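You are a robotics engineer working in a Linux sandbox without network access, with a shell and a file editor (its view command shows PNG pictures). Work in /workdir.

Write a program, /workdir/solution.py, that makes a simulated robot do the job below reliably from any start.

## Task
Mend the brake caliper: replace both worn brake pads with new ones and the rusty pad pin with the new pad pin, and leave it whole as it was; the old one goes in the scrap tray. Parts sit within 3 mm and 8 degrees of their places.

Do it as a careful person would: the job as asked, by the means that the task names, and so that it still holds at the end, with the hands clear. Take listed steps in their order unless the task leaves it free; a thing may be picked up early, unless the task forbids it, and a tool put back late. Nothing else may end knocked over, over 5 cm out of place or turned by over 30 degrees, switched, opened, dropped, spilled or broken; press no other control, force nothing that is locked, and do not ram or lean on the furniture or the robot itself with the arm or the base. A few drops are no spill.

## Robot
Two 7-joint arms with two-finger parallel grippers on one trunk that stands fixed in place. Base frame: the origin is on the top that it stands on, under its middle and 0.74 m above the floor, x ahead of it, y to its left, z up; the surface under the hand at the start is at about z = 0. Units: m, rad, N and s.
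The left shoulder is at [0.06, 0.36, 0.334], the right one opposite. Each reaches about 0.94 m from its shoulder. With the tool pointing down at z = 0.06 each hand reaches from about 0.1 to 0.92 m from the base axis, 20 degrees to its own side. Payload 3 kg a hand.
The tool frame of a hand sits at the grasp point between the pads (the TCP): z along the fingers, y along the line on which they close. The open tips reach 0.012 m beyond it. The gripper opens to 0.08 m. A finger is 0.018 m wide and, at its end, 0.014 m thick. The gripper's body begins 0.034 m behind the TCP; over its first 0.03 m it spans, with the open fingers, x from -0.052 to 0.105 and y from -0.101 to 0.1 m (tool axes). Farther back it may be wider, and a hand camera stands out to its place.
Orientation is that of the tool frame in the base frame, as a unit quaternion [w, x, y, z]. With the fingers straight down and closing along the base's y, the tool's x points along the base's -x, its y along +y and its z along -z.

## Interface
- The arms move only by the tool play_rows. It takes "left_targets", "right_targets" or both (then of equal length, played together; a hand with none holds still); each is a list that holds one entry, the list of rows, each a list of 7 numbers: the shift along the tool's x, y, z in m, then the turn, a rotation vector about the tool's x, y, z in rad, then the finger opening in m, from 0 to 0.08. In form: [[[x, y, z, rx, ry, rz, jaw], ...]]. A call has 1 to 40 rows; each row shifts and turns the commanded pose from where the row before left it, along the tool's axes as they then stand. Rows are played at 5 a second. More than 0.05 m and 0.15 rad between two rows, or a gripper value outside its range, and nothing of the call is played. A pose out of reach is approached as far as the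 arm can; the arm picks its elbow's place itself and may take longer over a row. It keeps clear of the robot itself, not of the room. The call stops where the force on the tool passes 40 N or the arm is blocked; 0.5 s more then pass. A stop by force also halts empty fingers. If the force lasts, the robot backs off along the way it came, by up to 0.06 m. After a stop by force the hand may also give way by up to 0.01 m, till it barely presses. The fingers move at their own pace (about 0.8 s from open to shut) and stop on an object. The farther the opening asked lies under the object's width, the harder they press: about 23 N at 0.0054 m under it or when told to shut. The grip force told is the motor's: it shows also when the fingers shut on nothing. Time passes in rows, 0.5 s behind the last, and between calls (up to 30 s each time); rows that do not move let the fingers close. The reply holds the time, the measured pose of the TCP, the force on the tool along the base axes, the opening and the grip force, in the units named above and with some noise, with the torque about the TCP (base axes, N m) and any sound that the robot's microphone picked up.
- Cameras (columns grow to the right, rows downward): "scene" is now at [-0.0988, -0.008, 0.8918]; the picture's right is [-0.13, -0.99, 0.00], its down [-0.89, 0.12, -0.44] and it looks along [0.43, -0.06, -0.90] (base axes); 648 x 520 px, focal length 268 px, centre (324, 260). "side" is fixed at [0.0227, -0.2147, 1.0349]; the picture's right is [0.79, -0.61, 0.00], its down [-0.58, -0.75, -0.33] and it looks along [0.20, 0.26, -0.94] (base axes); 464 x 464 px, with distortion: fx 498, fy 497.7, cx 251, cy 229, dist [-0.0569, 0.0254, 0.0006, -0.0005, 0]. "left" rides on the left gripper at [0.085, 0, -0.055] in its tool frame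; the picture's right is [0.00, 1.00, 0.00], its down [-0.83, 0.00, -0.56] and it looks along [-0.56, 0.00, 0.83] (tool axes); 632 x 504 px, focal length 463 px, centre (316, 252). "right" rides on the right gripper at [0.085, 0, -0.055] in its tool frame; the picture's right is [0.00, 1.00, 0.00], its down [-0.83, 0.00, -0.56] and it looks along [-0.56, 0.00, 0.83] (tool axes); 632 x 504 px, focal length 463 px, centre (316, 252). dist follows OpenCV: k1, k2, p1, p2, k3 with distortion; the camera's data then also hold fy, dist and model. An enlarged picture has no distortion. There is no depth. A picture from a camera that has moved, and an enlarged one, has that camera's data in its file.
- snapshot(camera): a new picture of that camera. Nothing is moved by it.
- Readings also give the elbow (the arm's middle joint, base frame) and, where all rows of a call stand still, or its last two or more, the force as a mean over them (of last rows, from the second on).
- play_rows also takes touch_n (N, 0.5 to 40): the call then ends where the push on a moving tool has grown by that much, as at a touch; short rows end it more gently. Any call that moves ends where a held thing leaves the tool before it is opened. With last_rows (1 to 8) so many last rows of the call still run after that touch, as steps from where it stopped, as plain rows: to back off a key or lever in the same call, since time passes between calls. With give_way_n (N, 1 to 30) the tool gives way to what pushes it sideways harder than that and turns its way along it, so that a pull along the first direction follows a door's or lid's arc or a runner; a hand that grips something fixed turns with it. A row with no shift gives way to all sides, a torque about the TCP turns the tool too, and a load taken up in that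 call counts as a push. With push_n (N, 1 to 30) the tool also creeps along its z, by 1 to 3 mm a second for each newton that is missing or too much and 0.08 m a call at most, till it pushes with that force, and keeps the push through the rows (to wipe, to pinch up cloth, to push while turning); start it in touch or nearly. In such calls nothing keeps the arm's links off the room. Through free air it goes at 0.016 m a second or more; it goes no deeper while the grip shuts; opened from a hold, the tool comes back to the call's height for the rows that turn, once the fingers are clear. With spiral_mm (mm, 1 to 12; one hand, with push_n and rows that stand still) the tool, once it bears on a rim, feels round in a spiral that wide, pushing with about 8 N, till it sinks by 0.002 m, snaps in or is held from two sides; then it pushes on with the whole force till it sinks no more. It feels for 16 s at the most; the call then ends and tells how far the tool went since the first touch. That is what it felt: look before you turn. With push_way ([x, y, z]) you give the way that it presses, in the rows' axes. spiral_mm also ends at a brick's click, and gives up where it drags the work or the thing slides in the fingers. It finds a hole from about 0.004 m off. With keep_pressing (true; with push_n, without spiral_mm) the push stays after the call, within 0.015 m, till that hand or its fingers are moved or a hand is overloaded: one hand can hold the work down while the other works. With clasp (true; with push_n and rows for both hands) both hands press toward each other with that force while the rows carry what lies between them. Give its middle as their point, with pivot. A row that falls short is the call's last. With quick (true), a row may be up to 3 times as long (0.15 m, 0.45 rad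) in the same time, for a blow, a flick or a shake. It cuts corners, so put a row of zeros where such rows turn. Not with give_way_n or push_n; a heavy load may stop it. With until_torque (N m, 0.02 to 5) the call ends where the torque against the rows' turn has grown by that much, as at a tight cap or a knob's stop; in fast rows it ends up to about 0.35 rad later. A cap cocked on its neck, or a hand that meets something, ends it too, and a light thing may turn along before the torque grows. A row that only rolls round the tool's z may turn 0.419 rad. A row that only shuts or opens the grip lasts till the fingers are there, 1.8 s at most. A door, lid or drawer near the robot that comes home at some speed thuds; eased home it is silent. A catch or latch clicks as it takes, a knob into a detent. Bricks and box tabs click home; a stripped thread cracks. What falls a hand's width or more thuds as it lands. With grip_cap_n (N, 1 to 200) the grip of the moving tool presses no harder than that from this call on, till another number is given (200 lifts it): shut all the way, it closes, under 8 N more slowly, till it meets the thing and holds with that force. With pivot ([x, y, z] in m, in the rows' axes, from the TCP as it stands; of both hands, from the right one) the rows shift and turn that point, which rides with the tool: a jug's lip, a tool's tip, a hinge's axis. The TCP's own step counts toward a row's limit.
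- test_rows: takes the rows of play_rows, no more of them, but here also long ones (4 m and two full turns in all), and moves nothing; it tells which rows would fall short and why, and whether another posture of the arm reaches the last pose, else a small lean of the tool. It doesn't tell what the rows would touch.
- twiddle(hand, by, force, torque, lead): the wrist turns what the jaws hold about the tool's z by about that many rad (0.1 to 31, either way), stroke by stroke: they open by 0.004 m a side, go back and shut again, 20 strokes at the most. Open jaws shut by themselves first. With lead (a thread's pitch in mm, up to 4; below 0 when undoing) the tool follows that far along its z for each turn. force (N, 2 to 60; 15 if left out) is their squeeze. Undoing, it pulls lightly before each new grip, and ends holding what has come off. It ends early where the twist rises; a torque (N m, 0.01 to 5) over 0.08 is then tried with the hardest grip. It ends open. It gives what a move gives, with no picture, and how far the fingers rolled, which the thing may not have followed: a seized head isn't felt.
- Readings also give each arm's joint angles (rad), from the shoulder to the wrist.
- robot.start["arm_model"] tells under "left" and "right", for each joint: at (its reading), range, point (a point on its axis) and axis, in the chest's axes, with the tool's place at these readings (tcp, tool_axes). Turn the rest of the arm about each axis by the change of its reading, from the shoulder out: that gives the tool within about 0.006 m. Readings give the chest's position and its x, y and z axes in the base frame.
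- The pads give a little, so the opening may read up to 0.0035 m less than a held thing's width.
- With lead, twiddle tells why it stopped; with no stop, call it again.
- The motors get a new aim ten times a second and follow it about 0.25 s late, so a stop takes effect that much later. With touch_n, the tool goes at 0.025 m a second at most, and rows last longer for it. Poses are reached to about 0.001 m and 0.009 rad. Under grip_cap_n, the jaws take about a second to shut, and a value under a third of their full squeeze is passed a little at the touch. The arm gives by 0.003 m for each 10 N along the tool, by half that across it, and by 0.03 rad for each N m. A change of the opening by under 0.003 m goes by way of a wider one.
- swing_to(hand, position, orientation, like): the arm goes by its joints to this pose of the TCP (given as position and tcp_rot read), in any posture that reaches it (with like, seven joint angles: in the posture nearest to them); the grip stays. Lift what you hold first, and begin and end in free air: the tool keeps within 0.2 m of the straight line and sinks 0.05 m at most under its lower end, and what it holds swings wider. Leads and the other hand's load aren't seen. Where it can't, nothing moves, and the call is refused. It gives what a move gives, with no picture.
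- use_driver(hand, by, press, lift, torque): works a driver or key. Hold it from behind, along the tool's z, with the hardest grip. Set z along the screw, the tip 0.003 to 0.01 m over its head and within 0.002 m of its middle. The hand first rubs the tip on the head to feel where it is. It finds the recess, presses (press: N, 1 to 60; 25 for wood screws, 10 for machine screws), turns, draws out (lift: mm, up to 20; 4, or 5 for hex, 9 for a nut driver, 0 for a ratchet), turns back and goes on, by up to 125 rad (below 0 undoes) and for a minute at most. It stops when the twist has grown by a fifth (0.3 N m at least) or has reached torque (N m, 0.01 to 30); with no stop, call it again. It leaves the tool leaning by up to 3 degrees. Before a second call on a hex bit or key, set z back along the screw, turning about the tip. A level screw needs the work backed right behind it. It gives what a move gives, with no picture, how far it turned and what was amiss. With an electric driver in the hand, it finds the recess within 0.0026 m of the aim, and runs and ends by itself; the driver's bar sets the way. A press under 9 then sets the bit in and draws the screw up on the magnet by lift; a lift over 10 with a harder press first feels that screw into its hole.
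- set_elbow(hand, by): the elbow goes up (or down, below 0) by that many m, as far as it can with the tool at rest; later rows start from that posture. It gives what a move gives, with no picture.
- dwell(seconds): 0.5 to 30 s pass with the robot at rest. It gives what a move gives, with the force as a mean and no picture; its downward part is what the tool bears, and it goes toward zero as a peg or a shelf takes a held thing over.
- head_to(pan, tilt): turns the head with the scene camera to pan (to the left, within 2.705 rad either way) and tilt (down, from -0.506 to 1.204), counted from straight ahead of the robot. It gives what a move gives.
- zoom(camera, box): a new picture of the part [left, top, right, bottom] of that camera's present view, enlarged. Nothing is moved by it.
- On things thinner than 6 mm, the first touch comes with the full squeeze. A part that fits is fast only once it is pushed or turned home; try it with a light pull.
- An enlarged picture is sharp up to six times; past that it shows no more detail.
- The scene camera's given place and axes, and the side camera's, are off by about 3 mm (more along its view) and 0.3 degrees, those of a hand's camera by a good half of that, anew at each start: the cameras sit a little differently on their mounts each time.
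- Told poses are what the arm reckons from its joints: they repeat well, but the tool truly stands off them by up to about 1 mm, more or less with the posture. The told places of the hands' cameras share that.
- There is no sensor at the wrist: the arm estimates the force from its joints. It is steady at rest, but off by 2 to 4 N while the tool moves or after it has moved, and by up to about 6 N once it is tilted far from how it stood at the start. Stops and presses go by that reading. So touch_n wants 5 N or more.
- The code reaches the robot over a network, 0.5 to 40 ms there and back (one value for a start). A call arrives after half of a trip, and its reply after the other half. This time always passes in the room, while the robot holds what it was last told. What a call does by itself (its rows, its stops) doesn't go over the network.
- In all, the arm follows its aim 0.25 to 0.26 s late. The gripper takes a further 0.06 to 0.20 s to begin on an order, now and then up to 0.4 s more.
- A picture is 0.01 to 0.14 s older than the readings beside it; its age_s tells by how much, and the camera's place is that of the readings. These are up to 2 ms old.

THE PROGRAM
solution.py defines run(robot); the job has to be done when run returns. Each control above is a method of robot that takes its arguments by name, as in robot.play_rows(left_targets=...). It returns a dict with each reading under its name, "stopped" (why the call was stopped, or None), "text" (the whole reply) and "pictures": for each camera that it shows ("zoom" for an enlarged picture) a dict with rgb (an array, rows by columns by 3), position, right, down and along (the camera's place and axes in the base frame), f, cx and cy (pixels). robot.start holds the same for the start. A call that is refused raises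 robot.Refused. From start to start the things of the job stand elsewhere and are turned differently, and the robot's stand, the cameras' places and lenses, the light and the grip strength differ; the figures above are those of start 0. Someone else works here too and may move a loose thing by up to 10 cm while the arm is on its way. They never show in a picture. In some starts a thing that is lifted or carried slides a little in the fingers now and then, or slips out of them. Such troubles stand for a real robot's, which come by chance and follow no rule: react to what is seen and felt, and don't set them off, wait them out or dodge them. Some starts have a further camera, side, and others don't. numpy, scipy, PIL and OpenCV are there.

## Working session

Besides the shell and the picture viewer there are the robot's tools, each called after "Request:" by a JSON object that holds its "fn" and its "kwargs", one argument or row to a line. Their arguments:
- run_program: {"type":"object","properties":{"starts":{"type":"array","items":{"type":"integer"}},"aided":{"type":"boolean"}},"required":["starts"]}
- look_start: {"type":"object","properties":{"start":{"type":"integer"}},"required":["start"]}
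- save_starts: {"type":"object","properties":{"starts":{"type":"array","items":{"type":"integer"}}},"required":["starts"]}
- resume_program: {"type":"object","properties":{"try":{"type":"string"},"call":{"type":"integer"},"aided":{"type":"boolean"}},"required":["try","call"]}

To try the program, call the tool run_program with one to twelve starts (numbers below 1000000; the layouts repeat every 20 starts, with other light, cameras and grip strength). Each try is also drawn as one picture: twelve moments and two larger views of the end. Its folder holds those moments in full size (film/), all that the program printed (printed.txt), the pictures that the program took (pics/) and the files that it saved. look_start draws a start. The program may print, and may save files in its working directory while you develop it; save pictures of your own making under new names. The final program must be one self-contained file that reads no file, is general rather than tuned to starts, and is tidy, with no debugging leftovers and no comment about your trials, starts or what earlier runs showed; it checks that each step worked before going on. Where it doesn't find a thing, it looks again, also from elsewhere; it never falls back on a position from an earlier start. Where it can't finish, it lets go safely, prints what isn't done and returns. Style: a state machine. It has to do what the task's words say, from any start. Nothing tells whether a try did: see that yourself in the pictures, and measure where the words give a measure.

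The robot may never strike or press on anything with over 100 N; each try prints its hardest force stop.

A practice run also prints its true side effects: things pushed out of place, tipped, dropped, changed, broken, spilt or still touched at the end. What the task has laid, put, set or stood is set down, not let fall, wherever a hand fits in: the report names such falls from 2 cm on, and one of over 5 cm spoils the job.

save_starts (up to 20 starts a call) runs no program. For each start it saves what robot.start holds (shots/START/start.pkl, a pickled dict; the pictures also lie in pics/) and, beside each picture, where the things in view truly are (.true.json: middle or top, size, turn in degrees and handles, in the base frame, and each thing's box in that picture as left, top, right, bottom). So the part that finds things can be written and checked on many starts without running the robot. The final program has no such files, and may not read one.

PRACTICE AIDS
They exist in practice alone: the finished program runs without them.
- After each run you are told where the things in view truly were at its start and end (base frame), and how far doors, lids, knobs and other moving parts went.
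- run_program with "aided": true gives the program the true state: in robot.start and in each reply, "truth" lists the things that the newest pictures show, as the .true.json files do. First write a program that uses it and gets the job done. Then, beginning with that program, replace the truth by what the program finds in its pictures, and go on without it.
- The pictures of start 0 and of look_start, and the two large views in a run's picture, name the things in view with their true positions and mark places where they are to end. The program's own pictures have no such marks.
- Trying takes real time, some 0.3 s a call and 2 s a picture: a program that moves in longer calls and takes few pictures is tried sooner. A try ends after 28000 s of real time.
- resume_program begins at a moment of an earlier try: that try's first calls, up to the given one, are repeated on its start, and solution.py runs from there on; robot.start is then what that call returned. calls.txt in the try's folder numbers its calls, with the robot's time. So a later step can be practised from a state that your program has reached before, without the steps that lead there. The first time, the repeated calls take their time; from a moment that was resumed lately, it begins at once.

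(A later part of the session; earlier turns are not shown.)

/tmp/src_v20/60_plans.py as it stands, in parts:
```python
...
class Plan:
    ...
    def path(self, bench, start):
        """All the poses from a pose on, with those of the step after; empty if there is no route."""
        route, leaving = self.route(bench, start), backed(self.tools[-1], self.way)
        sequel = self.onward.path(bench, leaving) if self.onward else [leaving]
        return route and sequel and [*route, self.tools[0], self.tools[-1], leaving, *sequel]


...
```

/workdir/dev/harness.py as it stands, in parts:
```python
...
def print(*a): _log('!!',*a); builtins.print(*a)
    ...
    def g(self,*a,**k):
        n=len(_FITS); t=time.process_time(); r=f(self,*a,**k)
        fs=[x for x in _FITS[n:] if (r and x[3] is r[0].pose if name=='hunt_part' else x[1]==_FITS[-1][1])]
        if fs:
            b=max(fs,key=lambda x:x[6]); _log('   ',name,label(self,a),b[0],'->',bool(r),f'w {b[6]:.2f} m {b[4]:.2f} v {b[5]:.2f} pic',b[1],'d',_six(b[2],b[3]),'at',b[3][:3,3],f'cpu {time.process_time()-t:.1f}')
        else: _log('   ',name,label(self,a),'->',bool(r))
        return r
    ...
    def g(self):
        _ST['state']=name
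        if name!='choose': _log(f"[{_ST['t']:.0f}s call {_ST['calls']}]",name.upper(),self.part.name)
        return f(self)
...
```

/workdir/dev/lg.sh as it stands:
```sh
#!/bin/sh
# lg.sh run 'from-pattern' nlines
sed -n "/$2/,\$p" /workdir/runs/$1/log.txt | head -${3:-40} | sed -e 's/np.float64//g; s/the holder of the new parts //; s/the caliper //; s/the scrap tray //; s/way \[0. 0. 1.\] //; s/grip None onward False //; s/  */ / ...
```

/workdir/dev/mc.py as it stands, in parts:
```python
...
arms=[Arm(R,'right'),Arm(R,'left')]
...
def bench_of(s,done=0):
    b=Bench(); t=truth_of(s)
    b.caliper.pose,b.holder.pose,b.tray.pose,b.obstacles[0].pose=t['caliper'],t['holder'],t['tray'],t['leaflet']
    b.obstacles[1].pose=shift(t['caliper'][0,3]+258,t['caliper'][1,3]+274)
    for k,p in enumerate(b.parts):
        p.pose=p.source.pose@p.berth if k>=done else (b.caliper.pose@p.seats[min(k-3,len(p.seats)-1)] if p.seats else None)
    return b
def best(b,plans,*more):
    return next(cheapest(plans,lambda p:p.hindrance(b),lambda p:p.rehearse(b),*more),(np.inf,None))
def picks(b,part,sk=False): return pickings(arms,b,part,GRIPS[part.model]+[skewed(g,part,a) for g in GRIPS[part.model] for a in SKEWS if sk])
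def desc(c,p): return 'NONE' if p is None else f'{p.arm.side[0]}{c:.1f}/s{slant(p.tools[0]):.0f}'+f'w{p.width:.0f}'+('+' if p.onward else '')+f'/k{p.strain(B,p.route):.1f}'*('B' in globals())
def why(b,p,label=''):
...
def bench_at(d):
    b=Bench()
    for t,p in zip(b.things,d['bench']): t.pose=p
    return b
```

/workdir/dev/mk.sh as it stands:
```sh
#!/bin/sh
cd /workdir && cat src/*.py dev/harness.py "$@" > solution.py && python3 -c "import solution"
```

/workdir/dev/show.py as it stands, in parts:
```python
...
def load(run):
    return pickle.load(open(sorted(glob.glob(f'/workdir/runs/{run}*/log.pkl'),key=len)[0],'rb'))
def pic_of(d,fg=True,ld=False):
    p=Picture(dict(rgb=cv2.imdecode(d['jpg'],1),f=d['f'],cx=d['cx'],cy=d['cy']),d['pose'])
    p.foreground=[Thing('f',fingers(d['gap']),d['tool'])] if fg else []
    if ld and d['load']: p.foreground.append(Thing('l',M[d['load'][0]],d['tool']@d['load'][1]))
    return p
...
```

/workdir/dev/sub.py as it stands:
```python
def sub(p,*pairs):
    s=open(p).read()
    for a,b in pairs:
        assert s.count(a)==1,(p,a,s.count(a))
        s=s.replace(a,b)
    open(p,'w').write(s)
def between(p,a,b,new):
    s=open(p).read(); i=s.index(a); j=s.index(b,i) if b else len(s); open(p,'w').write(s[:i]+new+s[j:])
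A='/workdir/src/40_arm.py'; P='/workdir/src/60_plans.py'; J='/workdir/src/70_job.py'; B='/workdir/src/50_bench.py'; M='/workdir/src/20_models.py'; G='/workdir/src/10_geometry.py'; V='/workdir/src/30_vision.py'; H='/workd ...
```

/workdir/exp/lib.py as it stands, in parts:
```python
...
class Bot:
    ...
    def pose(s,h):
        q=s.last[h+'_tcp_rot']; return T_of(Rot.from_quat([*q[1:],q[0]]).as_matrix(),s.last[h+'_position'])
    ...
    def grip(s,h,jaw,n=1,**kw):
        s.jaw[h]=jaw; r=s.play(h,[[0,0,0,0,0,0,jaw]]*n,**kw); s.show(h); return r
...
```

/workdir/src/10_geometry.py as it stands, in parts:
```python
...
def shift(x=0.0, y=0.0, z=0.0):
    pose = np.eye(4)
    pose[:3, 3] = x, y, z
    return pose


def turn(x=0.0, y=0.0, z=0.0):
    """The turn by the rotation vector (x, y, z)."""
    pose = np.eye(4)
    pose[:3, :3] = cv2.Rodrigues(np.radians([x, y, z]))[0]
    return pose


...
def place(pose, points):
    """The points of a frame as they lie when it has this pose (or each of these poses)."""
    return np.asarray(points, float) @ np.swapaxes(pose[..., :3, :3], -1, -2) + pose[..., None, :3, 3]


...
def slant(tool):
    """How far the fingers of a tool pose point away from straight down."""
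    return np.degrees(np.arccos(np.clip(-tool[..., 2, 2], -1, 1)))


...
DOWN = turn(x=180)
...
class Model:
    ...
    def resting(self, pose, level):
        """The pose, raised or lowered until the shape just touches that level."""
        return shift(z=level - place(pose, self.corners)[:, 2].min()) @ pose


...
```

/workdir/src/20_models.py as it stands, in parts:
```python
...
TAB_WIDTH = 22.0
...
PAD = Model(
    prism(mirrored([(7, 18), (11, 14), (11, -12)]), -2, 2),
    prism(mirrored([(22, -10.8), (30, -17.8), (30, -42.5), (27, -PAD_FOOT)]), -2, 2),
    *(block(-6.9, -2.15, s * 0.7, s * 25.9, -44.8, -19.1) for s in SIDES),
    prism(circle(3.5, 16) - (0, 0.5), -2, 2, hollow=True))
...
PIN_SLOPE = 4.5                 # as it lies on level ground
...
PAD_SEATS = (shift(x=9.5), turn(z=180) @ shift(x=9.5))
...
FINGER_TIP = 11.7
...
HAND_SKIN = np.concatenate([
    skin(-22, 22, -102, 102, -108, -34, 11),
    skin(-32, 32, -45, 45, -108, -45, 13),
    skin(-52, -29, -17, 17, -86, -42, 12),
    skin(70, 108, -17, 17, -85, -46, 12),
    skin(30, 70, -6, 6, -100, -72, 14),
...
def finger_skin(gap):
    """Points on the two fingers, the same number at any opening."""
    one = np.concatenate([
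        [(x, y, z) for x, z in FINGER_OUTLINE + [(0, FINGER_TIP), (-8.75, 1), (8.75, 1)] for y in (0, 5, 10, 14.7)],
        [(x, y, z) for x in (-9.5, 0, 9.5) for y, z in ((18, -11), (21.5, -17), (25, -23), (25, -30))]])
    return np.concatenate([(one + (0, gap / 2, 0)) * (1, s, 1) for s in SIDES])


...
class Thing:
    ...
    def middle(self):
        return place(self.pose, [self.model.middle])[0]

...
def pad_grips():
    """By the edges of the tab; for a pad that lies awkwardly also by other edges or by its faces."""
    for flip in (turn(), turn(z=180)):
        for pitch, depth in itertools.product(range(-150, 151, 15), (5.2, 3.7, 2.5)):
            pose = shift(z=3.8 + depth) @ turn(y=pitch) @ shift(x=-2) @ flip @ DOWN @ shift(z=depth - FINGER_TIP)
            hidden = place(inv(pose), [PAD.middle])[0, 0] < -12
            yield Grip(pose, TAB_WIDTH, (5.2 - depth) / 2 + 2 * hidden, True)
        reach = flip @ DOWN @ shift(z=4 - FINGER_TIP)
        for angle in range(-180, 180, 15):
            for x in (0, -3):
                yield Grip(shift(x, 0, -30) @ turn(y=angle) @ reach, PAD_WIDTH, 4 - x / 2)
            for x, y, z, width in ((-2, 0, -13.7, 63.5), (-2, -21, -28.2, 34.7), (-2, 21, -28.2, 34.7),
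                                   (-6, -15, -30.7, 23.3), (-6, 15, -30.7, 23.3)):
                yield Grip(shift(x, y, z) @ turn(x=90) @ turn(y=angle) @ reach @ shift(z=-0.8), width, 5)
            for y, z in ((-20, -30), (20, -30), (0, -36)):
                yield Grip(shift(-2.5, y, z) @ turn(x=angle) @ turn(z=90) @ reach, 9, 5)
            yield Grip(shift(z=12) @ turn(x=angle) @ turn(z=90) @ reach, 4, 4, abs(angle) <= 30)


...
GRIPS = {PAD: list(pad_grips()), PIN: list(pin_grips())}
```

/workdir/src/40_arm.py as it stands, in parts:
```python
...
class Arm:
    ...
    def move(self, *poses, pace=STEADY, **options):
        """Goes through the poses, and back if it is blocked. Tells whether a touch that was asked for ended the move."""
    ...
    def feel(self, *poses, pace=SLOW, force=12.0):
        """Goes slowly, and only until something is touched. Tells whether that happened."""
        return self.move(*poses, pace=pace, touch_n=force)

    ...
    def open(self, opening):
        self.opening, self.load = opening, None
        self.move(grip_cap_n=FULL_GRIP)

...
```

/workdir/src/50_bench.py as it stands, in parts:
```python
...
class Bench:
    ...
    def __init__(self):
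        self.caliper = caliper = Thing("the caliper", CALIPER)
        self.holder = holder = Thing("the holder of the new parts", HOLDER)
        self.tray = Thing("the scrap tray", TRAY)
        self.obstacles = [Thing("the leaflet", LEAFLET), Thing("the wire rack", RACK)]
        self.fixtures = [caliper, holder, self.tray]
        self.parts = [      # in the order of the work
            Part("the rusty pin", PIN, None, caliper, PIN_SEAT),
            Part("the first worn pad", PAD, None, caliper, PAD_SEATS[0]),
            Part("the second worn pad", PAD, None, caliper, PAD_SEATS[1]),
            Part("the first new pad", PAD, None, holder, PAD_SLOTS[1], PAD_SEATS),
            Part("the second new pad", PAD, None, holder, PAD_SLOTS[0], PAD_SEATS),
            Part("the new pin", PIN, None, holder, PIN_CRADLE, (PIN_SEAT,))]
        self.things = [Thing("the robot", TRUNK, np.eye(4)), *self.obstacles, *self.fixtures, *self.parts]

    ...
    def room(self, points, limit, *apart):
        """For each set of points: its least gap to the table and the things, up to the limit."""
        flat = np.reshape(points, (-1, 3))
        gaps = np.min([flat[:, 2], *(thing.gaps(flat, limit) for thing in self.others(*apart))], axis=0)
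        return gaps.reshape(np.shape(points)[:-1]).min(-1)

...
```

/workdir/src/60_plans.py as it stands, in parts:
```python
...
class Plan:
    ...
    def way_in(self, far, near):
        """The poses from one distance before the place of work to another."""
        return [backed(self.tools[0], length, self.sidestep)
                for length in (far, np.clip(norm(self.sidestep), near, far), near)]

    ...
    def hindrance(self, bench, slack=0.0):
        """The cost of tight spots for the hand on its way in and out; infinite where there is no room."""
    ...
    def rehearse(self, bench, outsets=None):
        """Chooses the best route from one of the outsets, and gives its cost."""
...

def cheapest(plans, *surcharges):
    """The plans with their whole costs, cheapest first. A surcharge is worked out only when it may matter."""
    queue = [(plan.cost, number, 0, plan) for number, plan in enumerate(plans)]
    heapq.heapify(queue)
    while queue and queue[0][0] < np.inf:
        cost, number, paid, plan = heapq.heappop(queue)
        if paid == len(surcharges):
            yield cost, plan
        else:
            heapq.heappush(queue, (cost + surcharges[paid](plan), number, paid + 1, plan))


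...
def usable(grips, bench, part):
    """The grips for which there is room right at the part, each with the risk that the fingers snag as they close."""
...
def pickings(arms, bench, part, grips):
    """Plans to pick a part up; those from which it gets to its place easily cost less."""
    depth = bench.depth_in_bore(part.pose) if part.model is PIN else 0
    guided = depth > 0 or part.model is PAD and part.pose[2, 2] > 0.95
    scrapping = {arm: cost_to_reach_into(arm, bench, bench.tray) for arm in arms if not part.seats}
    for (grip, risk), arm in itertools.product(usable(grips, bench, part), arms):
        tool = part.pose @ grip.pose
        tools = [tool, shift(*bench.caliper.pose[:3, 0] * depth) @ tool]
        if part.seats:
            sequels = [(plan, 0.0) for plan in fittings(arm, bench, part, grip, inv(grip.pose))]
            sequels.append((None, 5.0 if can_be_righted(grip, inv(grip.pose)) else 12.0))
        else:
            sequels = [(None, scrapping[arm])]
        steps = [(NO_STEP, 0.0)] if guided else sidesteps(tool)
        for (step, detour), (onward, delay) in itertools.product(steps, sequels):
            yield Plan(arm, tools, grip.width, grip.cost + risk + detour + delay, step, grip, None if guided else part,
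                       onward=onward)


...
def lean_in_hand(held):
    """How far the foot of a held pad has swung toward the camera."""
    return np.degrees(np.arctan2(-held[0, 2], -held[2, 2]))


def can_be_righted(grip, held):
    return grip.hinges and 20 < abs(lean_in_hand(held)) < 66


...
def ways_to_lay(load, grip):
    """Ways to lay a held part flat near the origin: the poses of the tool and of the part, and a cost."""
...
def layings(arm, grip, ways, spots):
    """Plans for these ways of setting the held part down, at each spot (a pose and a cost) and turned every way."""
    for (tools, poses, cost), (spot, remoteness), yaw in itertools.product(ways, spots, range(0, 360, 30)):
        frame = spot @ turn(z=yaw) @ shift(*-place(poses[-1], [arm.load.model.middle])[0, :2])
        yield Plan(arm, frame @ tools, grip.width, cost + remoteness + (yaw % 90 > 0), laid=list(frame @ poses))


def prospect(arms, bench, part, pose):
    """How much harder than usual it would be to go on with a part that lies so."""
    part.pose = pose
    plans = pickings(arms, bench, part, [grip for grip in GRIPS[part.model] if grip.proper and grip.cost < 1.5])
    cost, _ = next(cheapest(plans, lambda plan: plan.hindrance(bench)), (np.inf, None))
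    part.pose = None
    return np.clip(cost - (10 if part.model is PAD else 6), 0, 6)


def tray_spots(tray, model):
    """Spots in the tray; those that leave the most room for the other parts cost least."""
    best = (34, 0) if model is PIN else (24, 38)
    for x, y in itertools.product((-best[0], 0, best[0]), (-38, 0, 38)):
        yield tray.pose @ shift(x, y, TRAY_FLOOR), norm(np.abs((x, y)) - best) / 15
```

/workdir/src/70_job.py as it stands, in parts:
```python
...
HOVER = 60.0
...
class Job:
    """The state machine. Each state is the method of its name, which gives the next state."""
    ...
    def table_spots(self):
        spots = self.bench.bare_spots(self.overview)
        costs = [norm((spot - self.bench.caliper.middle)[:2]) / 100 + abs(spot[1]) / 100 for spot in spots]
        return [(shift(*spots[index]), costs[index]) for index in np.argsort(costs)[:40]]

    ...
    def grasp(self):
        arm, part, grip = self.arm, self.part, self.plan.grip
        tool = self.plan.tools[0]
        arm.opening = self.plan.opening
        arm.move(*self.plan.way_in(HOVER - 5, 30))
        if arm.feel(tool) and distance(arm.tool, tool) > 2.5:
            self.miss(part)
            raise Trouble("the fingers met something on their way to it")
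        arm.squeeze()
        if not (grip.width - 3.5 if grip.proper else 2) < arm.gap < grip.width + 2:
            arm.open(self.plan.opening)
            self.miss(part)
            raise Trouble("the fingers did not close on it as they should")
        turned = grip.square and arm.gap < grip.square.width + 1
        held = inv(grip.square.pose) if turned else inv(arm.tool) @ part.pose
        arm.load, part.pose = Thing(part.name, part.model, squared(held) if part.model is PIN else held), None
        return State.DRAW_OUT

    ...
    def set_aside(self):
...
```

```bash
cd /workdir; dev/lg.sh 031_start18 'APPROACH the second new pad' 400 160 | grep -v "hunt_fixture\|hunt_part\|plan .* 3[0-9][0-9]\.[0-9 ]\] .*step 0 tests\|30.0}\|\] DRAW_OUT\|\] GRASP\|\] SEARCH" | sed 's/the second new pad//' | head -100
```

```text
[228s call 170] APPROACH 
 plan left cost 6.3+0.0 at [287.8 -169.8 73.7] head 68 slant 15 roll 9 strain 0.1 route 0.3 step 0 grip (22.0, (0.0), True) onward True tests 1 cpu 2.5
 confirm HOLDER True w 0.66 m 0.68 v 0.84 pic [45] d [0.2 0.1 0.1 0. -0. -0.1] at [256. -181.6 0.5]
 confirm  PAD True w 0.67 m 0.68 v 0.86 pic [46] d [-0.1 -0.1 0.1 0.2 -0.4 0.1] at [287.6 -170.3 58.1]
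 l 240.8 {'touch_n': 12.0} p [287.7 -169.4 73.7] F [1.8 -0.4 -0.3] gap 34.0 0.0 []
 l 241.7 G p [287.7 -169.4 73.7] F [1.5 -0.2 -0.1] gap 21.8 25.4 []
!! DRAW_OUT, : it slipped out of the fingers
 find_part  true [[234, 3, 168], [288, -168, 44]] PAD True w 0.68 m 0.68 v 0.97 pic [63] d [-0.5 0.1 -3. 0.7 0.7 0.1] at [287.3 -169.2 57.6] c
[283s call 217] APPROACH 
 plan left cost 6.3+0.0 at [287.2 -169.1 73.4] head 67 slant 16 roll 10 strain 0.0 route 0.3 step 0 grip (22.0, (0.0), True) onward True tests 1 cpu 2.6
 confirm HOLDER True w 0.67 m 0.69 v 0.80 pic [64] d [-1.6 0.8 -0.3 0. -0. -0.1] at [255.6 -181.4 0.4]
 confirm  PAD True w 0.67 m 0.69 v 0.86 pic [65] d [2.4 -0.4 0.8 -0.2 -1. 0. ] at [287.3 -170.2 58. ]
 l 297.6 {'touch_n': 12.0} p [288.1 -169.7 74.2] F [-0.5 0.2 0.4] gap 34.0 0.0 []
 l 298.8 G p [288.1 -169.7 74.1] F [-0.6 0.3 0.5] gap 21.8 24.5 []
 l 304.1 {} p [287. -168.3 299.6] F [-0.3 0.2 -1. ] gap 0.0 19.0 ['heard: thud']
!! DRAW_OUT, : it slipped out of the fingers
 find_part  true [[234, 3, 168], [373, -139, 5]] PAD True w 0.80 m 0.80 v 0.99 pic [78] d [-2.7 0.6 -1.2 -0. -3.4 -0. ] at [385. -129.3 5.3] c
[340s call 260] APPROACH 
 plan right cost 19.8+1.4 at [361.1 -147.6 14.4] head -161 slant 0 roll -61 strain 0.0 route 0.3 step 0 grip ((64.78881583708291), 7.8, False) onward False test
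 confirm  PAD True w 0.68 m 0.68 v 1.00 pic [79] d [0.5 0.8 -1.4 -0.3 0.1 -0.5] at [384.3 -130.9 7.2]
 r 364.1 {'touch_n': 12.0} p [361.1 -148.6 14.2] F [0.3 0.3 1.5] gap 77.0 0.1 []
 r 365.7 G p [361.1 -148.6 14.2] F [-0.2 0.4 1.7] gap 64.0 24.8 []
 see_load [-28.9 -7.3 -7.5 11. -90. 10.9] PAD True w 0.62 m 0.63 v 0.85 pic [80] d [-0.2 1.8 0.2 -3.8 -0.8 0.1] at [386.3 -132.6 292. ] cpu 0.2
[372s call 276] FIT_PAD 
 no plan; tests 0
[372s call 276] SET_ASIDE 
 plan right cost 4.5+2.3 at [375.5 214. 14.5] head -0 slant 0 roll 74 strain 0.0 route 0.4 step 0 tests 1 cpu 4.7
 see_load [-29.4 -4.8 -8.2 7.1 -91.2 7.2] PAD True w 0.69 m 0.70 v 0.87 pic [81] d [-0.8 2.6 -0. -4.9 -0.9 0.2] at [346.5 209.9 41. ] cpu 0.2
 r 392.1 {'touch_n': 12.0} p [375.7 214.3 15.1] F [0.1 0.3 0.5] gap 62.5 21.3 []
 r 393.0 G p [375.5 214.2 13.9] F [0.2 0.7 2. ] gap 76.2 0.1 []
 find_part  true [[234, 3, 168], [360, 212, 5]] PAD True w 0.68 m 0.68 v 1.00 pic [94] d [0.7 -0.9 -0.3 0. 0.9 0.3] at [345.7 209. 7.8] cpu 4.
[418s call 314] APPROACH 
 plan right cost 12.0+0.0 at [334.9 207.2 13.6] head 9 slant 0 roll 80 strain 0.4 route 0.3 step 0 grip (22.0, (0.0), True) onward False tests 1 cpu 3.9
 confirm  PAD True w 0.73 m 0.73 v 1.00 pic [95] d [0.3 0.5 -1.5 -0. -0.4 -0. ] at [347.1 209.7 7.4]
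 r 441.8 {'touch_n': 12.0} p [336.2 207.7 13.6] F [-1.4 1.2 2. ] gap 34.4 0.1 []
 r 442.9 G p [336.2 207.7 13.7] F [-1.2 0.5 1.5] gap 21.8 25.2 []
 see_load [10.9 0.1 -6. 0.4 -90.4 0.2] PAD True w 0.61 m 0.61 v 1.00 pic [96] d [0.7 -0.2 0. 0.3 -0.2 -0.1] at [346.5 209.3 294.7]
[450s call 329] FIT_PAD 
 no plan; tests 0
[450s call 329] SET_ASIDE 
 plan right cost 4.5+0.0 at [335.4 209.9 13.2] head -0 slant 0 roll 71 strain 0.4 route 0.3 step 0 tests 1 cpu 2.7
 see_load [10.8 0.1 -6. 0.4 -90.1 0.2] PAD True w 0.67 m 0.67 v 1.00 pic [97] d [-0. 0. 0.1 0. 0.2 0.1] at [346. 210.3 42.7]
 r 462.5 {'touch_n': 12.0} p [335.1 210.1 13.6] F [0.5 0.1 -0.6] gap 21.8 24.6 []
 r 463.4 G p [335.1 210.1 13.5] F [0.3 -0.5 0.5] gap 33.7 0.2 []
 find_part  true [[234, 3, 168], [359, 211, 5]] PAD True w 0.67 m 0.67 v 1.00 pic [110] d [0.8 -0.7 0.7 0. 1.1 0.1] at [344.1 209.5 7.9] cpu 4
[488s call 367] APPROACH 
 plan right cost 12.0+0.0 at [333.2 209.4 13.6] head 0 slant 0 roll 71 strain 0.4 route 0.3 step 0 grip (22.0, (0.0), True) onward False tests 1 cpu 3.6
 confirm  PAD True w 0.73 m 0.73 v 1.00 pic [111] d [0.3 0.8 -1.7 -0. -0.1 -0.1] at [345.9 210.3 7.5]
 r 512.6 {'touch_n': 12.0} p [335. 210.6 13.7] F [-0.1 0.4 1.3] gap 33.7 0.1 []
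 r 513.7 G p [335. 210.7 13.7] F [-0.1 0.1 1.1] gap 21.8 24.6 []
 see_load [11.2 -0. -6. -0.1 -89.9 -0.1] PAD True w 0.61 m 0.61 v 1.00 pic [112] d [0.7 0.4 -0.5 -0.3 -0.3 -0.1] at [345.8 210.6 294.2]
[520s call 382] FIT_PAD 
 no plan; tests 0
[520s call 382] SET_ASIDE 
 plan right cost 4.5+0.0 at [335.1 210.1 13.3] head 0 slant 0 roll 71 strain 0.5 route 0.3 step 0 tests 1 cpu 3.3
 see_load [11. 0. -6.6 -0.1 -85.6 -0.2] PAD True w 0.62 m 0.62 v 1.00 pic [113] d [-0.6 0.1 0.2 -0.1 4.4 -0.1] at [346.8 210.7 41.2]
!! SET_ASIDE, : it has slid in the fingers
 see_load [11.1 0. -6.6 -0.2 -85.7 -0.1] PAD True w 0.58 m 0.58 v 1.00 pic [114] d [0. -0. -0.1 0.1 -0.1 0.2] at [346.8 210. 292.5]
[537s call 393] FIT_PAD 
 no plan; tests 0
[542s call 399] SET_ASIDE 
 plan right cost 2.8+0.5 at [354.2 -90. 17.2] head 180 slant 0 roll -88 strain 0.0 route 0.3 step 0 tests 1 cpu 3.9
 see_load [10.9 0. -6.6 -0.1 -85.3 -0.1] PAD True w 0.67 m 0.67 v 1.00 pic [117] d [0. -0. 0.2 0. 0.4 -0. ] at [343.6 -90.4 46.1]
 r 559.2 {'touch_n': 12.0} p [354.3 -90.2 18. ] F [-0.3 1. 0.7] gap 21.8 25.1 []
 r 560.1 G p [354.4 -90.2 17.7] F [-0.6 1. 0.4] gap 33.7 0.0 []
 find_part  true [[234, 3, 168], [330, -90, 5]] PAD True w 0.67 m 0.67 v 1.00 pic [130] d [-0.1 -0.7 2.8 0.1 0.6 -0.1] at [345.3 -90.2 6.5] cp
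[589s call 437] APPROACH 
 plan right cost 12.0+0.9 at [356.5 -90.2 13.3] head 180 slant 0 roll -87 strain 0.0 route 0.3 step 0 grip (22.0, (0.0), True) onward False tests 1 cpu 0.3
 confirm  PAD True w 0.72 m 0.72 v 1.00 pic [131] d [0.7 0.2 -1.8 -0.1 0.2 -0.2] at [343.7 -90.4 7.5]
 r 603.0 {'touch_n': 12.0} p [355.6 -90.4 13.2] F [-0.1 1.1 2. ] gap 34.0 0.0 []
 r 604.1 G p [355.6 -90.4 13.2] F [0.3 1.4 1.9] gap 21.8 25.2 []
 see_load [11.4 0. -6.2 0. -88.3 -0.1] PAD True w 0.65 m 0.65 v 1.00 pic [132] d [0. -0.1 0.3 -0.3 1.7 -0.1] at [344.3 -90.4 294.4]
[611s call 450] FIT_PAD 
 no plan; tests 0
[611s call 450] SET_ASIDE 
 plan right cost 2.5+0.6 at [354.9 -90. 14.7] head 180 slant 0 roll -87 strain 0.1 route 0.3 step 0 tests 1 cpu 3.3
 see_load [11.7 0. -5.9 -0. -87.9 -0.1] PAD True w 0.65 m 0.65 v 1.00 pic [133] d [0.3 -0. -0.4 -0. 0.4 -0. ] at [343.4 -90.1 43.7]
 r 624.2 {'touch_n': 12.0} p [354.4 -89.8 14.7] F [-0.1 0.1 0.1] gap 21.8 25.0 []
 r 625.1 G p [354.3 -89.8 14.6] F [-0.4 -0.1 0. ] gap 33.7 0.1 []
 find_part  true [[234, 3, 168], [329, -90, 5]] PAD True w 0.65 m 0.65 v 1.00 pic [146] d [-0.2 -1.1 2.1 0.2 0.6 -0.1] at [343.9 -89.8 6.7] cp
[652s call 488] APPROACH 
 plan right cost 12.0+0.7 at [355. -89.8 13.6] head -180 slant 0 roll -87 strain 0.2 route 0.3 step 0 grip (22.0, (0.0), True) onward False tests 1 cpu 0.3
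 confirm  PAD True w 0.71 m 0.71 v 1.00 pic [147] d [0.4 0.1 -1.4 -0.2 0.3 -0.1] at [342.6 -90. 7.5]
 r 665.9 {'touch_n': 12.0} p [354. -90.1 13. ] F [0.2 0.4 1.8] gap 34.4 0.1 []
 r 667.0 G p [354. -90.1 13. ] F [0.1 0.5 1.2] gap 21.8 24.8 []
 see_load [10.6 -0. -5.9 -0.1 -90.4 -0.5] PAD True w 0.59 m 0.59 v 1.00 pic [148] d [0.2 0.1 0.6 -0.3 -0.4 -0.2] at [344.3 -90.3 294.6]
[674s call 501] FIT_PAD 
 no plan; tests 0
[674s call 501] SET_ASIDE 
 plan right cost 4.5+0.0 at [335.7 210.1 13.1] head -0 slant 0 roll 71 strain 0.5 route 0.4 step 0 tests 1 cpu 3.5
 see_load [11. -0. -5.6 -0.2 -90. -0.5] PAD True w 0.66 m 0.66 v 1.00 pic [149] d [0.3 0. -0.5 -0.1 0.4 0. ] at [346.9 210.3 42.8]
 r 692.0 {'touch_n': 12.0} p [335.3 210.3 13. ] F [0.4 1.7 1.1] gap 21.8 25.2 []
 r 693.0 G p [335.3 210.4 13. ] F [0.8 0.8 1.9] gap 33.7 0.0 []
 find_part  true [[234, 3, 168], [360, 210, 5]] PAD True w 0.65 m 0.65 v 1.00 pic [162] d [0.8 0.6 0.1 0. 0.9 -0.1] at [345.1 210.3 7.7] cpu 3
[717s call 539] APPROACH 
 plan right cost 13.0+0.0 at [336. 210.3 13.8] head -0 slant 15 roll 84 strain 0.0 route 0.3 step 0 grip (22.0, (0.0), True) onward False tests 1 cpu 2.9
 confirm  PAD True w 0.77 m 0.82 v 0.67 pic [163] d [0.3 0.3 -1.4 -0.2 -0.1 0.1] at [346.6 210.5 7.2]
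 r 740.3 {'touch_n': 12.0} p [337.3 210.7 14.4] F [0.4 0.8 3.2] gap 33.7 0.0 []
 r 741.4 G p [336.9 210.2 14.3] F [1.6 -1.2 4.9] gap 0.0 19.7 []
 r 743.0 G p [336.5 209.9 14.4] F [-0.5 2. 1.5] gap 34.0 0.1 []
```

```bash
cd /workdir && cat > /tmp/t6.py <<'E'
exec(open('/workdir/dev/mc.py').read())
P,F=load('031_start18')
for i in (79,95,131):
    B=b=bench_at(P[i]); part=b.parts[4]; print(i,part.pose[:3,3],'tab dir',part.pose[:3,2],'x',part.pose[:3,0])
    pl=[p for p in picks(b,part) if p.grip.proper and (p.onward or can_be_righted(p.grip,inv(p.grip.pose)))]
    print(len(pl),sorted({(round(slant(p.tools[0])),round(lean_in_hand(inv(p.grip.pose))),float(p.grip.cost)) for p in pl}))
    for lab,q in (('fit',[p for p in pl if p.onward]),('right',[p for p in pl if not p.onward])):
        print(lab,desc(*best(b,q)))
        for p in sorted(q,key=lambda p:p.cost)[:9:3]: why(b,p,'   ')
E
python3 /tmp/t6.py | cut -c1-260
```

```text
79 [ 384.87 -129.39    6.66] tab dir [0.79 0.61 0.  ] x [-0. -0.  1.]
0 []
fit NONE
right NONE
95 [345.8  208.94   7.07] tab dir [-0.99 -0.16  0.  ] x [0. 0. 1.]
48 [(30, 60, 0.75), (30, 60, 1.35)]
fit NONE
    r c7.8 hinf slant 30 z [ 0.49  0.08 -0.87] roll 32 F 0 table@0.115 [329. 235.   0.] H 13 scrap tr@0.671 [259. 212.  33.] B ('29 caliper@20.4 [231.  72. 182.]', array([2.  , 0.96, 2.3 , 1.  , 1.47, 1.13, 2.06]))
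    r c8.8 hinf slant 30 z [ 0.49  0.08 -0.87] roll 32 F 0 table@0.115 [329. 235.   0.] H 4 scrap tr@3.687 [242. 175.  33.] B ('26 caliper@23.4 [202.  65. 197.]', array([1.98, 0.95, 2.23, 0.89, 1.45, 1.13, 2.08]))
    r c9.4 hinf slant 30 z [ 0.49  0.08 -0.87] roll 32 F 1 table@0.115 [329. 235.   1.] H 5 scrap tr@3.682 [241. 186.  35.] B ('27 caliper@23.4 [203.  65. 198.]', array([1.98, 0.95, 2.23, 0.9 , 1.45, 1.13, 2.08]))
right NONE
    r c7.7 h2.4 slant 30 z [ 0.49  0.08 -0.87] roll 32 F 0 table@0.115 [329. 235.   0.] H 13 scrap tr@0.671 [259. 212.  33.] B ('29 caliper@20.4 [231.  72. 182.]', array([2.  , 0.96, 2.3 , 1.  , 1.47, 1.13, 2.06]))
    l c8.6 h2.4 slant 30 z [ 0.49  0.08 -0.87] roll 21 F 0 table@0.115 [329. 235.   0.] H 13 scrap tr@0.671 [259. 212.  33.] B None
    l c9.1 h3.1 slant 30 z [ 0.49  0.08 -0.87] roll 21 F 0 table@0.115 [329. 235.   0.] H 10 scrap tr@2.672 [256. 212.  32.] B None
131 [345.5  -90.22   6.84] tab dir [ 1. -0.  0.] x [-0.  0.  1.]
0 []
fit NONE
right NONE
```

```bash
cd /workdir && python3 - <<'E'
import sys; sys.path.insert(0,'dev')
from sub import *
sub(P,('5.0 if can_be_righted(grip, inv(grip.pose)) else 12.0','5.0 if can_be_righted(grip, inv(grip.pose)) else 20.0'))
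between(P,'def prospect(','def tray_spots(','''def prospect(arms, bench, part, pose):
    """How much harder than usual it would be to go on with a part that lies so."""
    part.pose = pose
    plans = pickings(arms, bench, part, [grip for grip in GRIPS[part.model] if grip.proper and grip.cost < 1.5])
    ranking = cheapest(plans, lambda plan: plan.hindrance(bench), lambda plan: plan.rehearse(bench), limit=20)
    cost, _ = next(ranking, (25, None))
    part.pose = None
    return max(cost - (12 if part.model is PAD else 7), 0)


''')
sub(P,('def cheapest(plans, *surcharges):','def cheapest(plans, *surcharges, limit=np.inf):'),('queue[0][0] < np.inf:','queue[0][0] < limit:'))
E
cat > dev/aside.py <<'E'
exec(open('/workdir/dev/mc.py').read())
class JJ: table_spots=Job.table_spots
for run in sys.argv[1:]:
    P,F=load(run); ov=pic_of(P[2])
    d=[d for d in P if d['tag']=='fit_pad' and d['load']][0]; out=[]
    for k,side in ((3,1),(3,-1),(5,0)):
        B=b=bench_at(d); b.parts[3].pose=b.caliper.pose@PAD_SEATS[0]; part=b.parts[k]; part.pose=None
        if k==5: b.parts[4].pose=b.caliper.pose@PAD_SEATS[1]
        j=JJ(); j.bench=b; j.overview=ov; t=time.time()
        lying=turn(y=90*side) if side else turn(y=-PIN_SLOPE)
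        grip=min((g for g in GRIPS[part.model] if g.width in(TAB_WIDTH,63.4)),key=lambda g:slant(lying@g.pose)+g.cost)
        arm=arms[0]; arm.load=Thing('l',part.model,inv(grip.pose)); spots=j.table_spots()
        c,p=best(b,layings(arm,grip,ways_to_lay(arm.load,grip),spots),lambda p:prospect(arms,b,part,p.laid[-1])); t=time.time()-t
        arm.load=None
        if p is None: out.append('NOLAY'); continue
        part.pose=shift(1.5,-1.5)@p.laid[-1]
        out.append(f'{c:.0f}@{part.middle[:2].round()} {t:.0f}s {desc(*best(b,picks(b,part)))}')
    print(run,len(spots),' | '.join(out),flush=True)
E
(python3 dev/aside.py 031_start18 029_start1 030_start10 030_start11 030_start12 030_start13 > /tmp/a1.txt 2>&1 &); timeout 550 python3 dev/aside.py 031_start14 031_start15 031_start16 031_start17 031_start19 022_start9; cat /tmp/a1.txt
```

```text
031_start14 40 NOLAY | 4@[332. -32.] 11s r9.7/s30w22/k0.0 | 4@[332. -32.] 7s r3.6/s4w12+/k0.3
031_start15 39 NOLAY | 8@[ 422. -332.] 23s r12.2/s30w22/k2.5 | 6@[ 332. -121.] 3s l5.9/s11w12+/k2.4
031_start16 32 NOLAY | 7@[422. 148.] 13s l12.8/s30w22/k0.2 | 8@[422. 148.] 7s l6.9/s11w12+/k0.0
031_start17 40 NOLAY | 4@[ 332. -122.] 7s r11.3/s30w22/k1.7 | 5@[ 332. -122.] 5s r5.1/s4w12+/k0.0
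031_start19 40 NOLAY | 6@[ 392. -212.] 20s r12.6/s30w22/k2.2 | 5@[182. -32.] 5s l6.5/s26w12+/k0.1
022_start9 40 NOLAY | 6@[302. 268.] 37s l11.9/s30w22/k0.2 | 6@[ 332. -121.] 10s l8.6/s26w12+/k0.0
031_start18 12 NOLAY | 16@[ 362. -332.] 40s r10.5/s30w22/k0.0 | 7@[332. 208.] 2s r5.4/s4w12+/k1.1
029_start1 35 NOLAY | 6@[ 362. -242.] 11s r11.7/s30w22/k1.1 | 9@[ 392. -242.] 50s l8.4/s11w12+/k1.6
030_start10 21 NOLAY | 7@[452. 148.] 46s l13.3/s30w22/k3.4 | 6@[452. 148.] 8s l4.3/s4w12+/k0.0
030_start11 40 NOLAY | 6@[ 272. -122.] 8s r11.8/s30w22/k1.7 | 6@[272. -92.] 4s r7.4/s4w12+/k0.0
```

```bash
cd /workdir && cat > /tmp/t7.py <<'E'
exec(open('/workdir/dev/mc.py').read())
b=bench_of(15,3); part=b.parts[3]
for side in (1,-1):
    part.pose=PAD.resting(shift(380,-300)@turn(z=180*(side>0))@turn(y=90*side),0); print(part.pose[:3,0],part.pose[:3,2],part.pose[2,3])
    U=list(usable(GRIPS[PAD],b,part))
    print(sorted({(g.width,round(slant(part.pose@g.pose)),float(g.cost),round(float(place(part.pose@g.pose,finger_skin(20))[:,2].min()),1),round(float(place(part.pose@g.pose,HAND_SKIN)[:,2].min()))) for g,r in U}))
    print([(round(slant(part.pose@g.pose)),round(float(place(part.pose@g.pose,finger_skin(20))[:,2].min()),1),round(float(place(part.pose@g.pose,HAND_SKIN)[:,2].min())),round(lean_in_hand(inv(g.pose)))) for g in GRIPS[PAD] if g.hinges and slant(part.pose@g.pose)<62 and abs(lean_in_hand(inv(g.pose)))<91])
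E
python3 /tmp/t7.py
```

```text
[-0.  0. -1.] [-1.  0.  0.] 2.0000000000000027
[(23.3, 0, 5.0, 4.8, 50), (34.7, 0, 5.0, 0.8, 46), (60.0, 0, 5.5, 1.0, 47), (63.5, 0, 5.0, 0.8, 46)]
[(0, -3.2, 42, -90), (0, -1.7, 44, -90), (0, -0.5, 45, -90), (15, -3.8, 25, -75), (15, -2.3, 27, -75), (15, -1.2, 28, -75), (30, -4.3, -6, -60), (30, -3.0, -4, -60), (30, -1.9, -3, -60), (45, -4.7, -36, -45), (45, -3.6, -35, -45), (45, -2.8, -34, -45), (60, -4.8, -64, -30), (60, -4.1, -63, -30), (60, -3.5, -62, -30), (0, -3.2, 42, 90), (0, -1.7, 44, 90), (0, -0.5, 45, 90), (15, -3.8, 36, 75), (15, -2.3, 37, 75), (15, -1.2, 39, 75), (30, -4.3, 19, 60), (30, -3.0, 20, 60), (30, -1.9, 21, 60), (45, -4.7, 1, 45), (45, -3.6, 2, 45), (45, -2.8, 3, 45), (60, -4.8, -17, 30), (60, -4.1, -16, 30), (60, -3.5, -16, 30)]
[0. 0. 1.] [-1.  0.  0.] 6.900000000000003
[(22.0, 0, 0.0, 1.7, 47), (22.0, 0, 0.75, 3.2, 49), (22.0, 0, 1.35, 4.4, 50), (22.0, 0, 2.0, 1.7, 47), (22.0, 0, 2.75, 3.2, 49), (22.0, 0, 3.35, 4.4, 50), (22.0, 15, 0.0, 1.1, 30), (22.0, 15, 0.75, 1.5, 41), (22.0, 15, 0.75, 2.6, 32), (22.0, 15, 1.35, 2.7, 42), (22.0, 15, 1.35, 3.7, 33), (22.0, 15, 2.0, 1.1, 41), (22.0, 15, 2.75, 1.5, 31), (22.0, 15, 2.75, 2.6, 42), (22.0, 15, 3.35, 2.7, 32), (22.0, 15, 3.35, 3.7, 43), (22.0, 30, 1.35, 1.0, 24), (22.0, 30, 2.0, 0.6, 24), (22.0, 30, 2.75, 1.9, 25), (22.0, 30, 3.35, 3.0, 26), (34.7, 0, 5.0, 1.7, 47), (34.7, 15, 5.0, 0.5, 30), (34.7, 15, 5.0, 0.5, 40), (60.0, 0, 4.0, 2.9, 49), (60.0, 15, 4.0, 1.8, 31), (60.0, 15, 4.0, 1.8, 41), (60.0, 30, 4.0, 0.7, 24), (63.5, 0, 5.0, 1.7, 47), (63.5, 15, 5.0, 0.5, 30), (63.5, 15, 5.0, 0.5, 40)]
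[(60, -3.4, -16, 30), (60, -2.6, -15, 30), (60, -2.0, -14, 30), (45, -2.6, 3, 45), (45, -1.5, 4, 45), (45, -0.7, 5, 45), (30, -1.4, 22, 60), (30, -0.1, 23, 60), (30, 1.0, 24, 60), (15, 0.1, 40, 75), (15, 1.5, 41, 75), (15, 2.7, 42, 75), (0, 1.7, 47, 90), (0, 3.2, 49, 90), (0, 4.4, 50, 90), (60, -3.4, -62, -30), (60, -2.6, -61, -30), (60, -2.0, -61, -30), (45, -2.6, -34, -45), (45, -1.5, -33, -45), (45, -0.7, -32, -45), (30, -1.4, -3, -60), (30, -0.1, -1, -60), (30, 1.0, 0, -60), (15, 0.1, 29, -75), (15, 1.5, 31, -75), (15, 2.7, 32, -75), (0, 1.7, 47, -90), (0, 3.2, 49, -90), (0, 4.4, 50, -90)]
```

```bash
cd /workdir && grep -n "def pad_grips" -A8 /tmp/src_v20/20_models.py; cat > /tmp/t8.py <<'E'
exec(open('/workdir/dev/mc.py').read())
for f in sorted(glob.glob('/workdir/runs/0*/log.pkl')):
    try: P,F=pickle.load(open(f,'rb'))
    except: continue
    out=[]
    for i,d in enumerate(P):
        if d.get('tag')!='approach': continue
        for x in F:
            if x[1]==[i] and x[0]=='PAD' and x[3][2,3]<15 and x[6]>.4: out.append((i,'up' if x[3][2,0]<0 else 'down',round(float(slant(d['tool'])))))
    if out: print(f.split('/')[-2],out)
E
python3 /tmp/t8.py
```

```text
158:def pad_grips():
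159-    """By the edges of the tab; for a pad that lies awkwardly also by other edges or by its faces."""
160-    for flip in (turn(), turn(z=180)):
161-        for pitch, depth in itertools.product(range(-120, 121, 15), (5.2, 3.7, 2.5)):
162-            pose = shift(z=3.8 + depth) @ turn(y=pitch) @ shift(x=-2) @ flip @ DOWN @ shift(z=depth - FINGER_TIP)
163-            hidden = place(inv(pose), [PAD.middle])[0, 0] < -12
164-            yield Grip(pose, TAB_WIDTH, (5.2 - depth) / 2 + 2 * hidden, True)
165-        reach = flip @ DOWN @ shift(z=4 - FINGER_TIP)
166-        for angle in range(0, 360, 15):
016_start1 [(54, 'down', 0), (67, 'down', 1), (80, 'down', 0), (95, 'down', 2)]
019_start1 [(67, 'down', 40)]
020_start14 [(76, 'down', 29), (125, 'up', 2), (157, 'up', 13), (158, 'up', 1), (172, 'up', 3), (183, 'up', 3), (201, 'down', 15), (202, 'down', 0)]
020_start9 [(76, 'down', 1), (90, 'down', 1), (91, 'down', 15), (114, 'down', 15), (138, 'down', 16), (167, 'down', 12), (194, 'down', 15), (218, 'down', 15), (240, 'down', 15), (263, 'down', 15), (286, 'down', 15), (306, 'down', 2), (329, 'down', 1), (349, 'down', 2), (368, 'down', 1), (387, 'down', 1), (408, 'down', 1), (428, 'down', 2), (449, 'down', 2), (450, 'down', 0), (474, 'down', 1), (492, 'down', 2), (507, 'down', 16)]
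022_start1 [(63, 'down', 29), (98, 'down', 14), (124, 'down', 14), (144, 'down', 28), (145, 'down', 16), (160, 'down', 15), (181, 'down', 13), (195, 'down', 2), (210, 'down', 1), (221, 'down', 24), (222, 'down', 1), (237, 'down', 1), (252, 'down', 1)]
022_start9 [(60, 'down', 16), (83, 'down', 1), (97, 'down', 14)]
031_start18 [(79, 'down', 0), (95, 'down', 0), (111, 'down', 0), (131, 'down', 0), (147, 'down', 0), (163, 'down', 15), (177, 'down', 15), (193, 'down', 0)]
```

```bash
cd /workdir && python3 - <<'E'
import sys; sys.path.insert(0,'dev')
from sub import *
sub(M,('range(-150, 151, 15), (5.2, 3.7, 2.5))','range(-150, 151, 15), (5.2, 3.7, 2.5, 1.3, 0.1))'),
('pose = shift(z=3.8 + depth) @ turn(y=pitch) @ shift(x=-2) @ flip @ DOWN @ shift(z=depth - FINGER_TIP)',
 'pose = shift(z=max(3.8 + depth, 6)) @ turn(y=pitch) @ shift(-2) @ flip @ DOWN @ shift(z=depth - FINGER_TIP)'))
sub(P,('grip.proper and grip.cost < 1.5','grip.proper and grip.cost < 3'),('(12 if part.model is PAD else 7)','(13.5 if part.model is PAD else 7)'))
sub(J,('''        arm.move(*self.plan.way_in(HOVER - 5, 30))
        if arm.feel(tool) and''','''        arm.move(*self.plan.way_in(HOVER - 5, 30))
        skimming = part.model is PAD and self.bench.room(place(tool, finger_skin(grip.width)), 2, part) < 0.9
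        if arm.feel(shift(z=-1.0 * skimming) @ tool) and'''))
E
cat > dev/x_up.py <<'E'
# new pads are first laid down lining up, anywhere
_UP=set(); _fit_pad=Job.fit_pad; _wtl=ways_to_lay; _pros=prospect
def _fp(self):
    global ways_to_lay,prospect
    if self.part in _UP: return _fit_pad(self)
    _UP.add(self.part); rng=np.random.default_rng(_ST['calls'])
    ways_to_lay=lambda l,g:[w for w in _wtl(l,g) if w[1][-1][2,0]<0]
    prospect=lambda *a:rng.uniform(0,5)
    try: return self.set_aside()
    finally: ways_to_lay,prospect=_wtl,_pros
Job.fit_pad=_fp
E
dev/mk.sh dev/x_up.py; sed -i 's/key=lambda g:slant(lying@g.pose)+g.cost)/key=lambda g:slant(lying@g.pose)+abs(g.cost-1.95))/' dev/aside.py; timeout 300 python3 dev/aside.py 031_start14 031_start17
```

```text
031_start14 40 4@[362. -62.] 25s r11.3/s30w22/k0.0 | 4@[332. -32.] 20s r9.7/s30w22/k0.0 | 4@[332. -32.] 9s r3.6/s4w12+/k0.3
031_start17 40 5@[ 332. -152.] 11s r12.7/s30w22/k1.4 | 4@[ 332. -122.] 8s r11.3/s30w22/k1.7 | 5@[ 332. -122.] 7s r5.1/s4w12+/k0.0
```

Request:
{"fn": "run_program", "kwargs": {
  "starts": [15,16],
  "aided": true
}}

```text
start 15: the program ran to its end; ended at 453 s after 397 calls; force stops 0; side effects: none; picture: runs/032_start15/film.png
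truly, at the start (base frame, m): new brake pad middle [0.209, -0.15, 0.044], turned -97.0 degrees; new brake pad middle [0.215, -0.101, 0.044], turned -97.0 degrees; new pad pin middle [0.15, -0.119, 0.027], turned 33.0 degrees; worn brake pad middle [0.233, 0.003, 0.168], turned -105.0 degrees; worn brake pad middle [0.237, 0.017, 0.168], turned 75.0 degrees; rusty pad pin middle [0.233, 0.004, 0.181], turned -105.0 degrees; scrap tray top [0.207, 0.195, 0.004], turned -58.0 degrees; brake leaflet middle [0.516, 0.008, 0.133], turned -91.0 degrees
truly, at the end (base frame, m): new brake pad middle [0.307, -0.241, 0.005], turned -168.0 degrees; new brake pad middle [0.215, -0.101, 0.044], turned -97.0 degrees; new pad pin middle [0.15, -0.119, 0.027], turned 15.0 degrees; worn brake pad middle [0.251, 0.193, 0.009], turned 30.0 degrees; worn brake pad middle [0.174, 0.175, 0.009], turned 16.0 degrees; rusty pad pin middle [0.187, 0.227, 0.009], turned 75.0 degrees; scrap tray top [0.207, 0.195, 0.004], turned -58.0 degrees
FIT_PAD, the first new pad: it is not seen clearly in the fingers
FIT_PAD, the first new pad: it is not seen clearly in the fingers
FIT_PAD, the first new pad: it is not seen clearly in the fingers
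FIT_PAD, the first new pad: it is not seen clearly in the fingers
FIT_PAD, the first new pad: it is not seen clearly in the fingers
FIT_PAD, the first new pad: it is not seen clearly in the fingers
FIT_PAD, the first new pad: it is not seen clearly in the fingers
FIT_PAD, the first new pad: it is not seen clearly in the fingers
FIT_PAD, the first new pad: it is not seen clearly in the fingers
FIT_PAD, the first new pad: it is not seen clearly in the fingers
FIT_PAD, the first new pad: it is not seen clearly in the fingers
Not done: the first new pad is not in its seat; the second new pad is not in its seat; the new pin is not in its seat.

start 16: the program ran to its end; ended at 529 s after 424 calls; force stops 1, the hardest at 40 N; side effects: none; picture: runs/032_start16/film.png
truly, at the start (base frame, m): new brake pad middle [0.379, -0.218, 0.044], turned -89.0 degrees; new brake pad middle [0.378, -0.168, 0.044], turned -89.0 degrees; new pad pin middle [0.316, -0.195, 0.027], turned 36.0 degrees; worn brake pad middle [0.283, -0.047, 0.168], turned -105.0 degrees; worn brake pad middle [0.287, -0.033, 0.168], turned 75.0 degrees; rusty pad pin middle [0.283, -0.046, 0.181], turned -105.0 degrees; scrap tray top [0.237, 0.163, 0.004], turned -64.0 degrees; brake leaflet middle [0.596, -0.07, 0.133], turned -85.0 degrees
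truly, at the end (base frame, m): new brake pad middle [0.39, 0.089, 0.005], turned 16.0 degrees; new brake pad middle [0.378, -0.168, 0.044], turned -89.0 degrees; new pad pin middle [0.316, -0.195, 0.027], turned 29.0 degrees; worn brake pad middle [0.213, 0.123, 0.009], turned 116.0 degrees; worn brake pad middle [0.281, 0.157, 0.009], turned 19.0 degrees; rusty pad pin middle [0.221, 0.194, 0.009], turned 99.0 degrees; scrap tray top [0.237, 0.163, 0.004], turned -64.0 degrees
GRASP, the first new pad: the right arm was stopped: stopped in row 12 (right hand): the force on the tool passed its limit at 40 N (the readings are from after the stop); the commanded pose is now the measured one
FIT_PAD, the first new pad: it is not seen clearly in the fingers
FIT_PAD, the first new pad: it is not seen clearly in the fingers
FIT_PAD, the first new pad: it is not seen clearly in the fingers
FIT_PAD, the first new pad: it is not seen clearly in the fingers
FIT_PAD, the first new pad: it is not seen clearly in the fingers
FIT_PAD, the first new pad: it is not seen clearly in the fingers
FIT_PAD, the first new pad: it is not seen clearly in the fingers
FIT_PAD, the first new pad: it is not seen clearly in the fingers
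FIT_PAD, the first new pad: it is not seen clearly in the fingers
Not done: the first new pad is not in its seat; the second new pad is not in its seat; the new pin is not in its seat.
```

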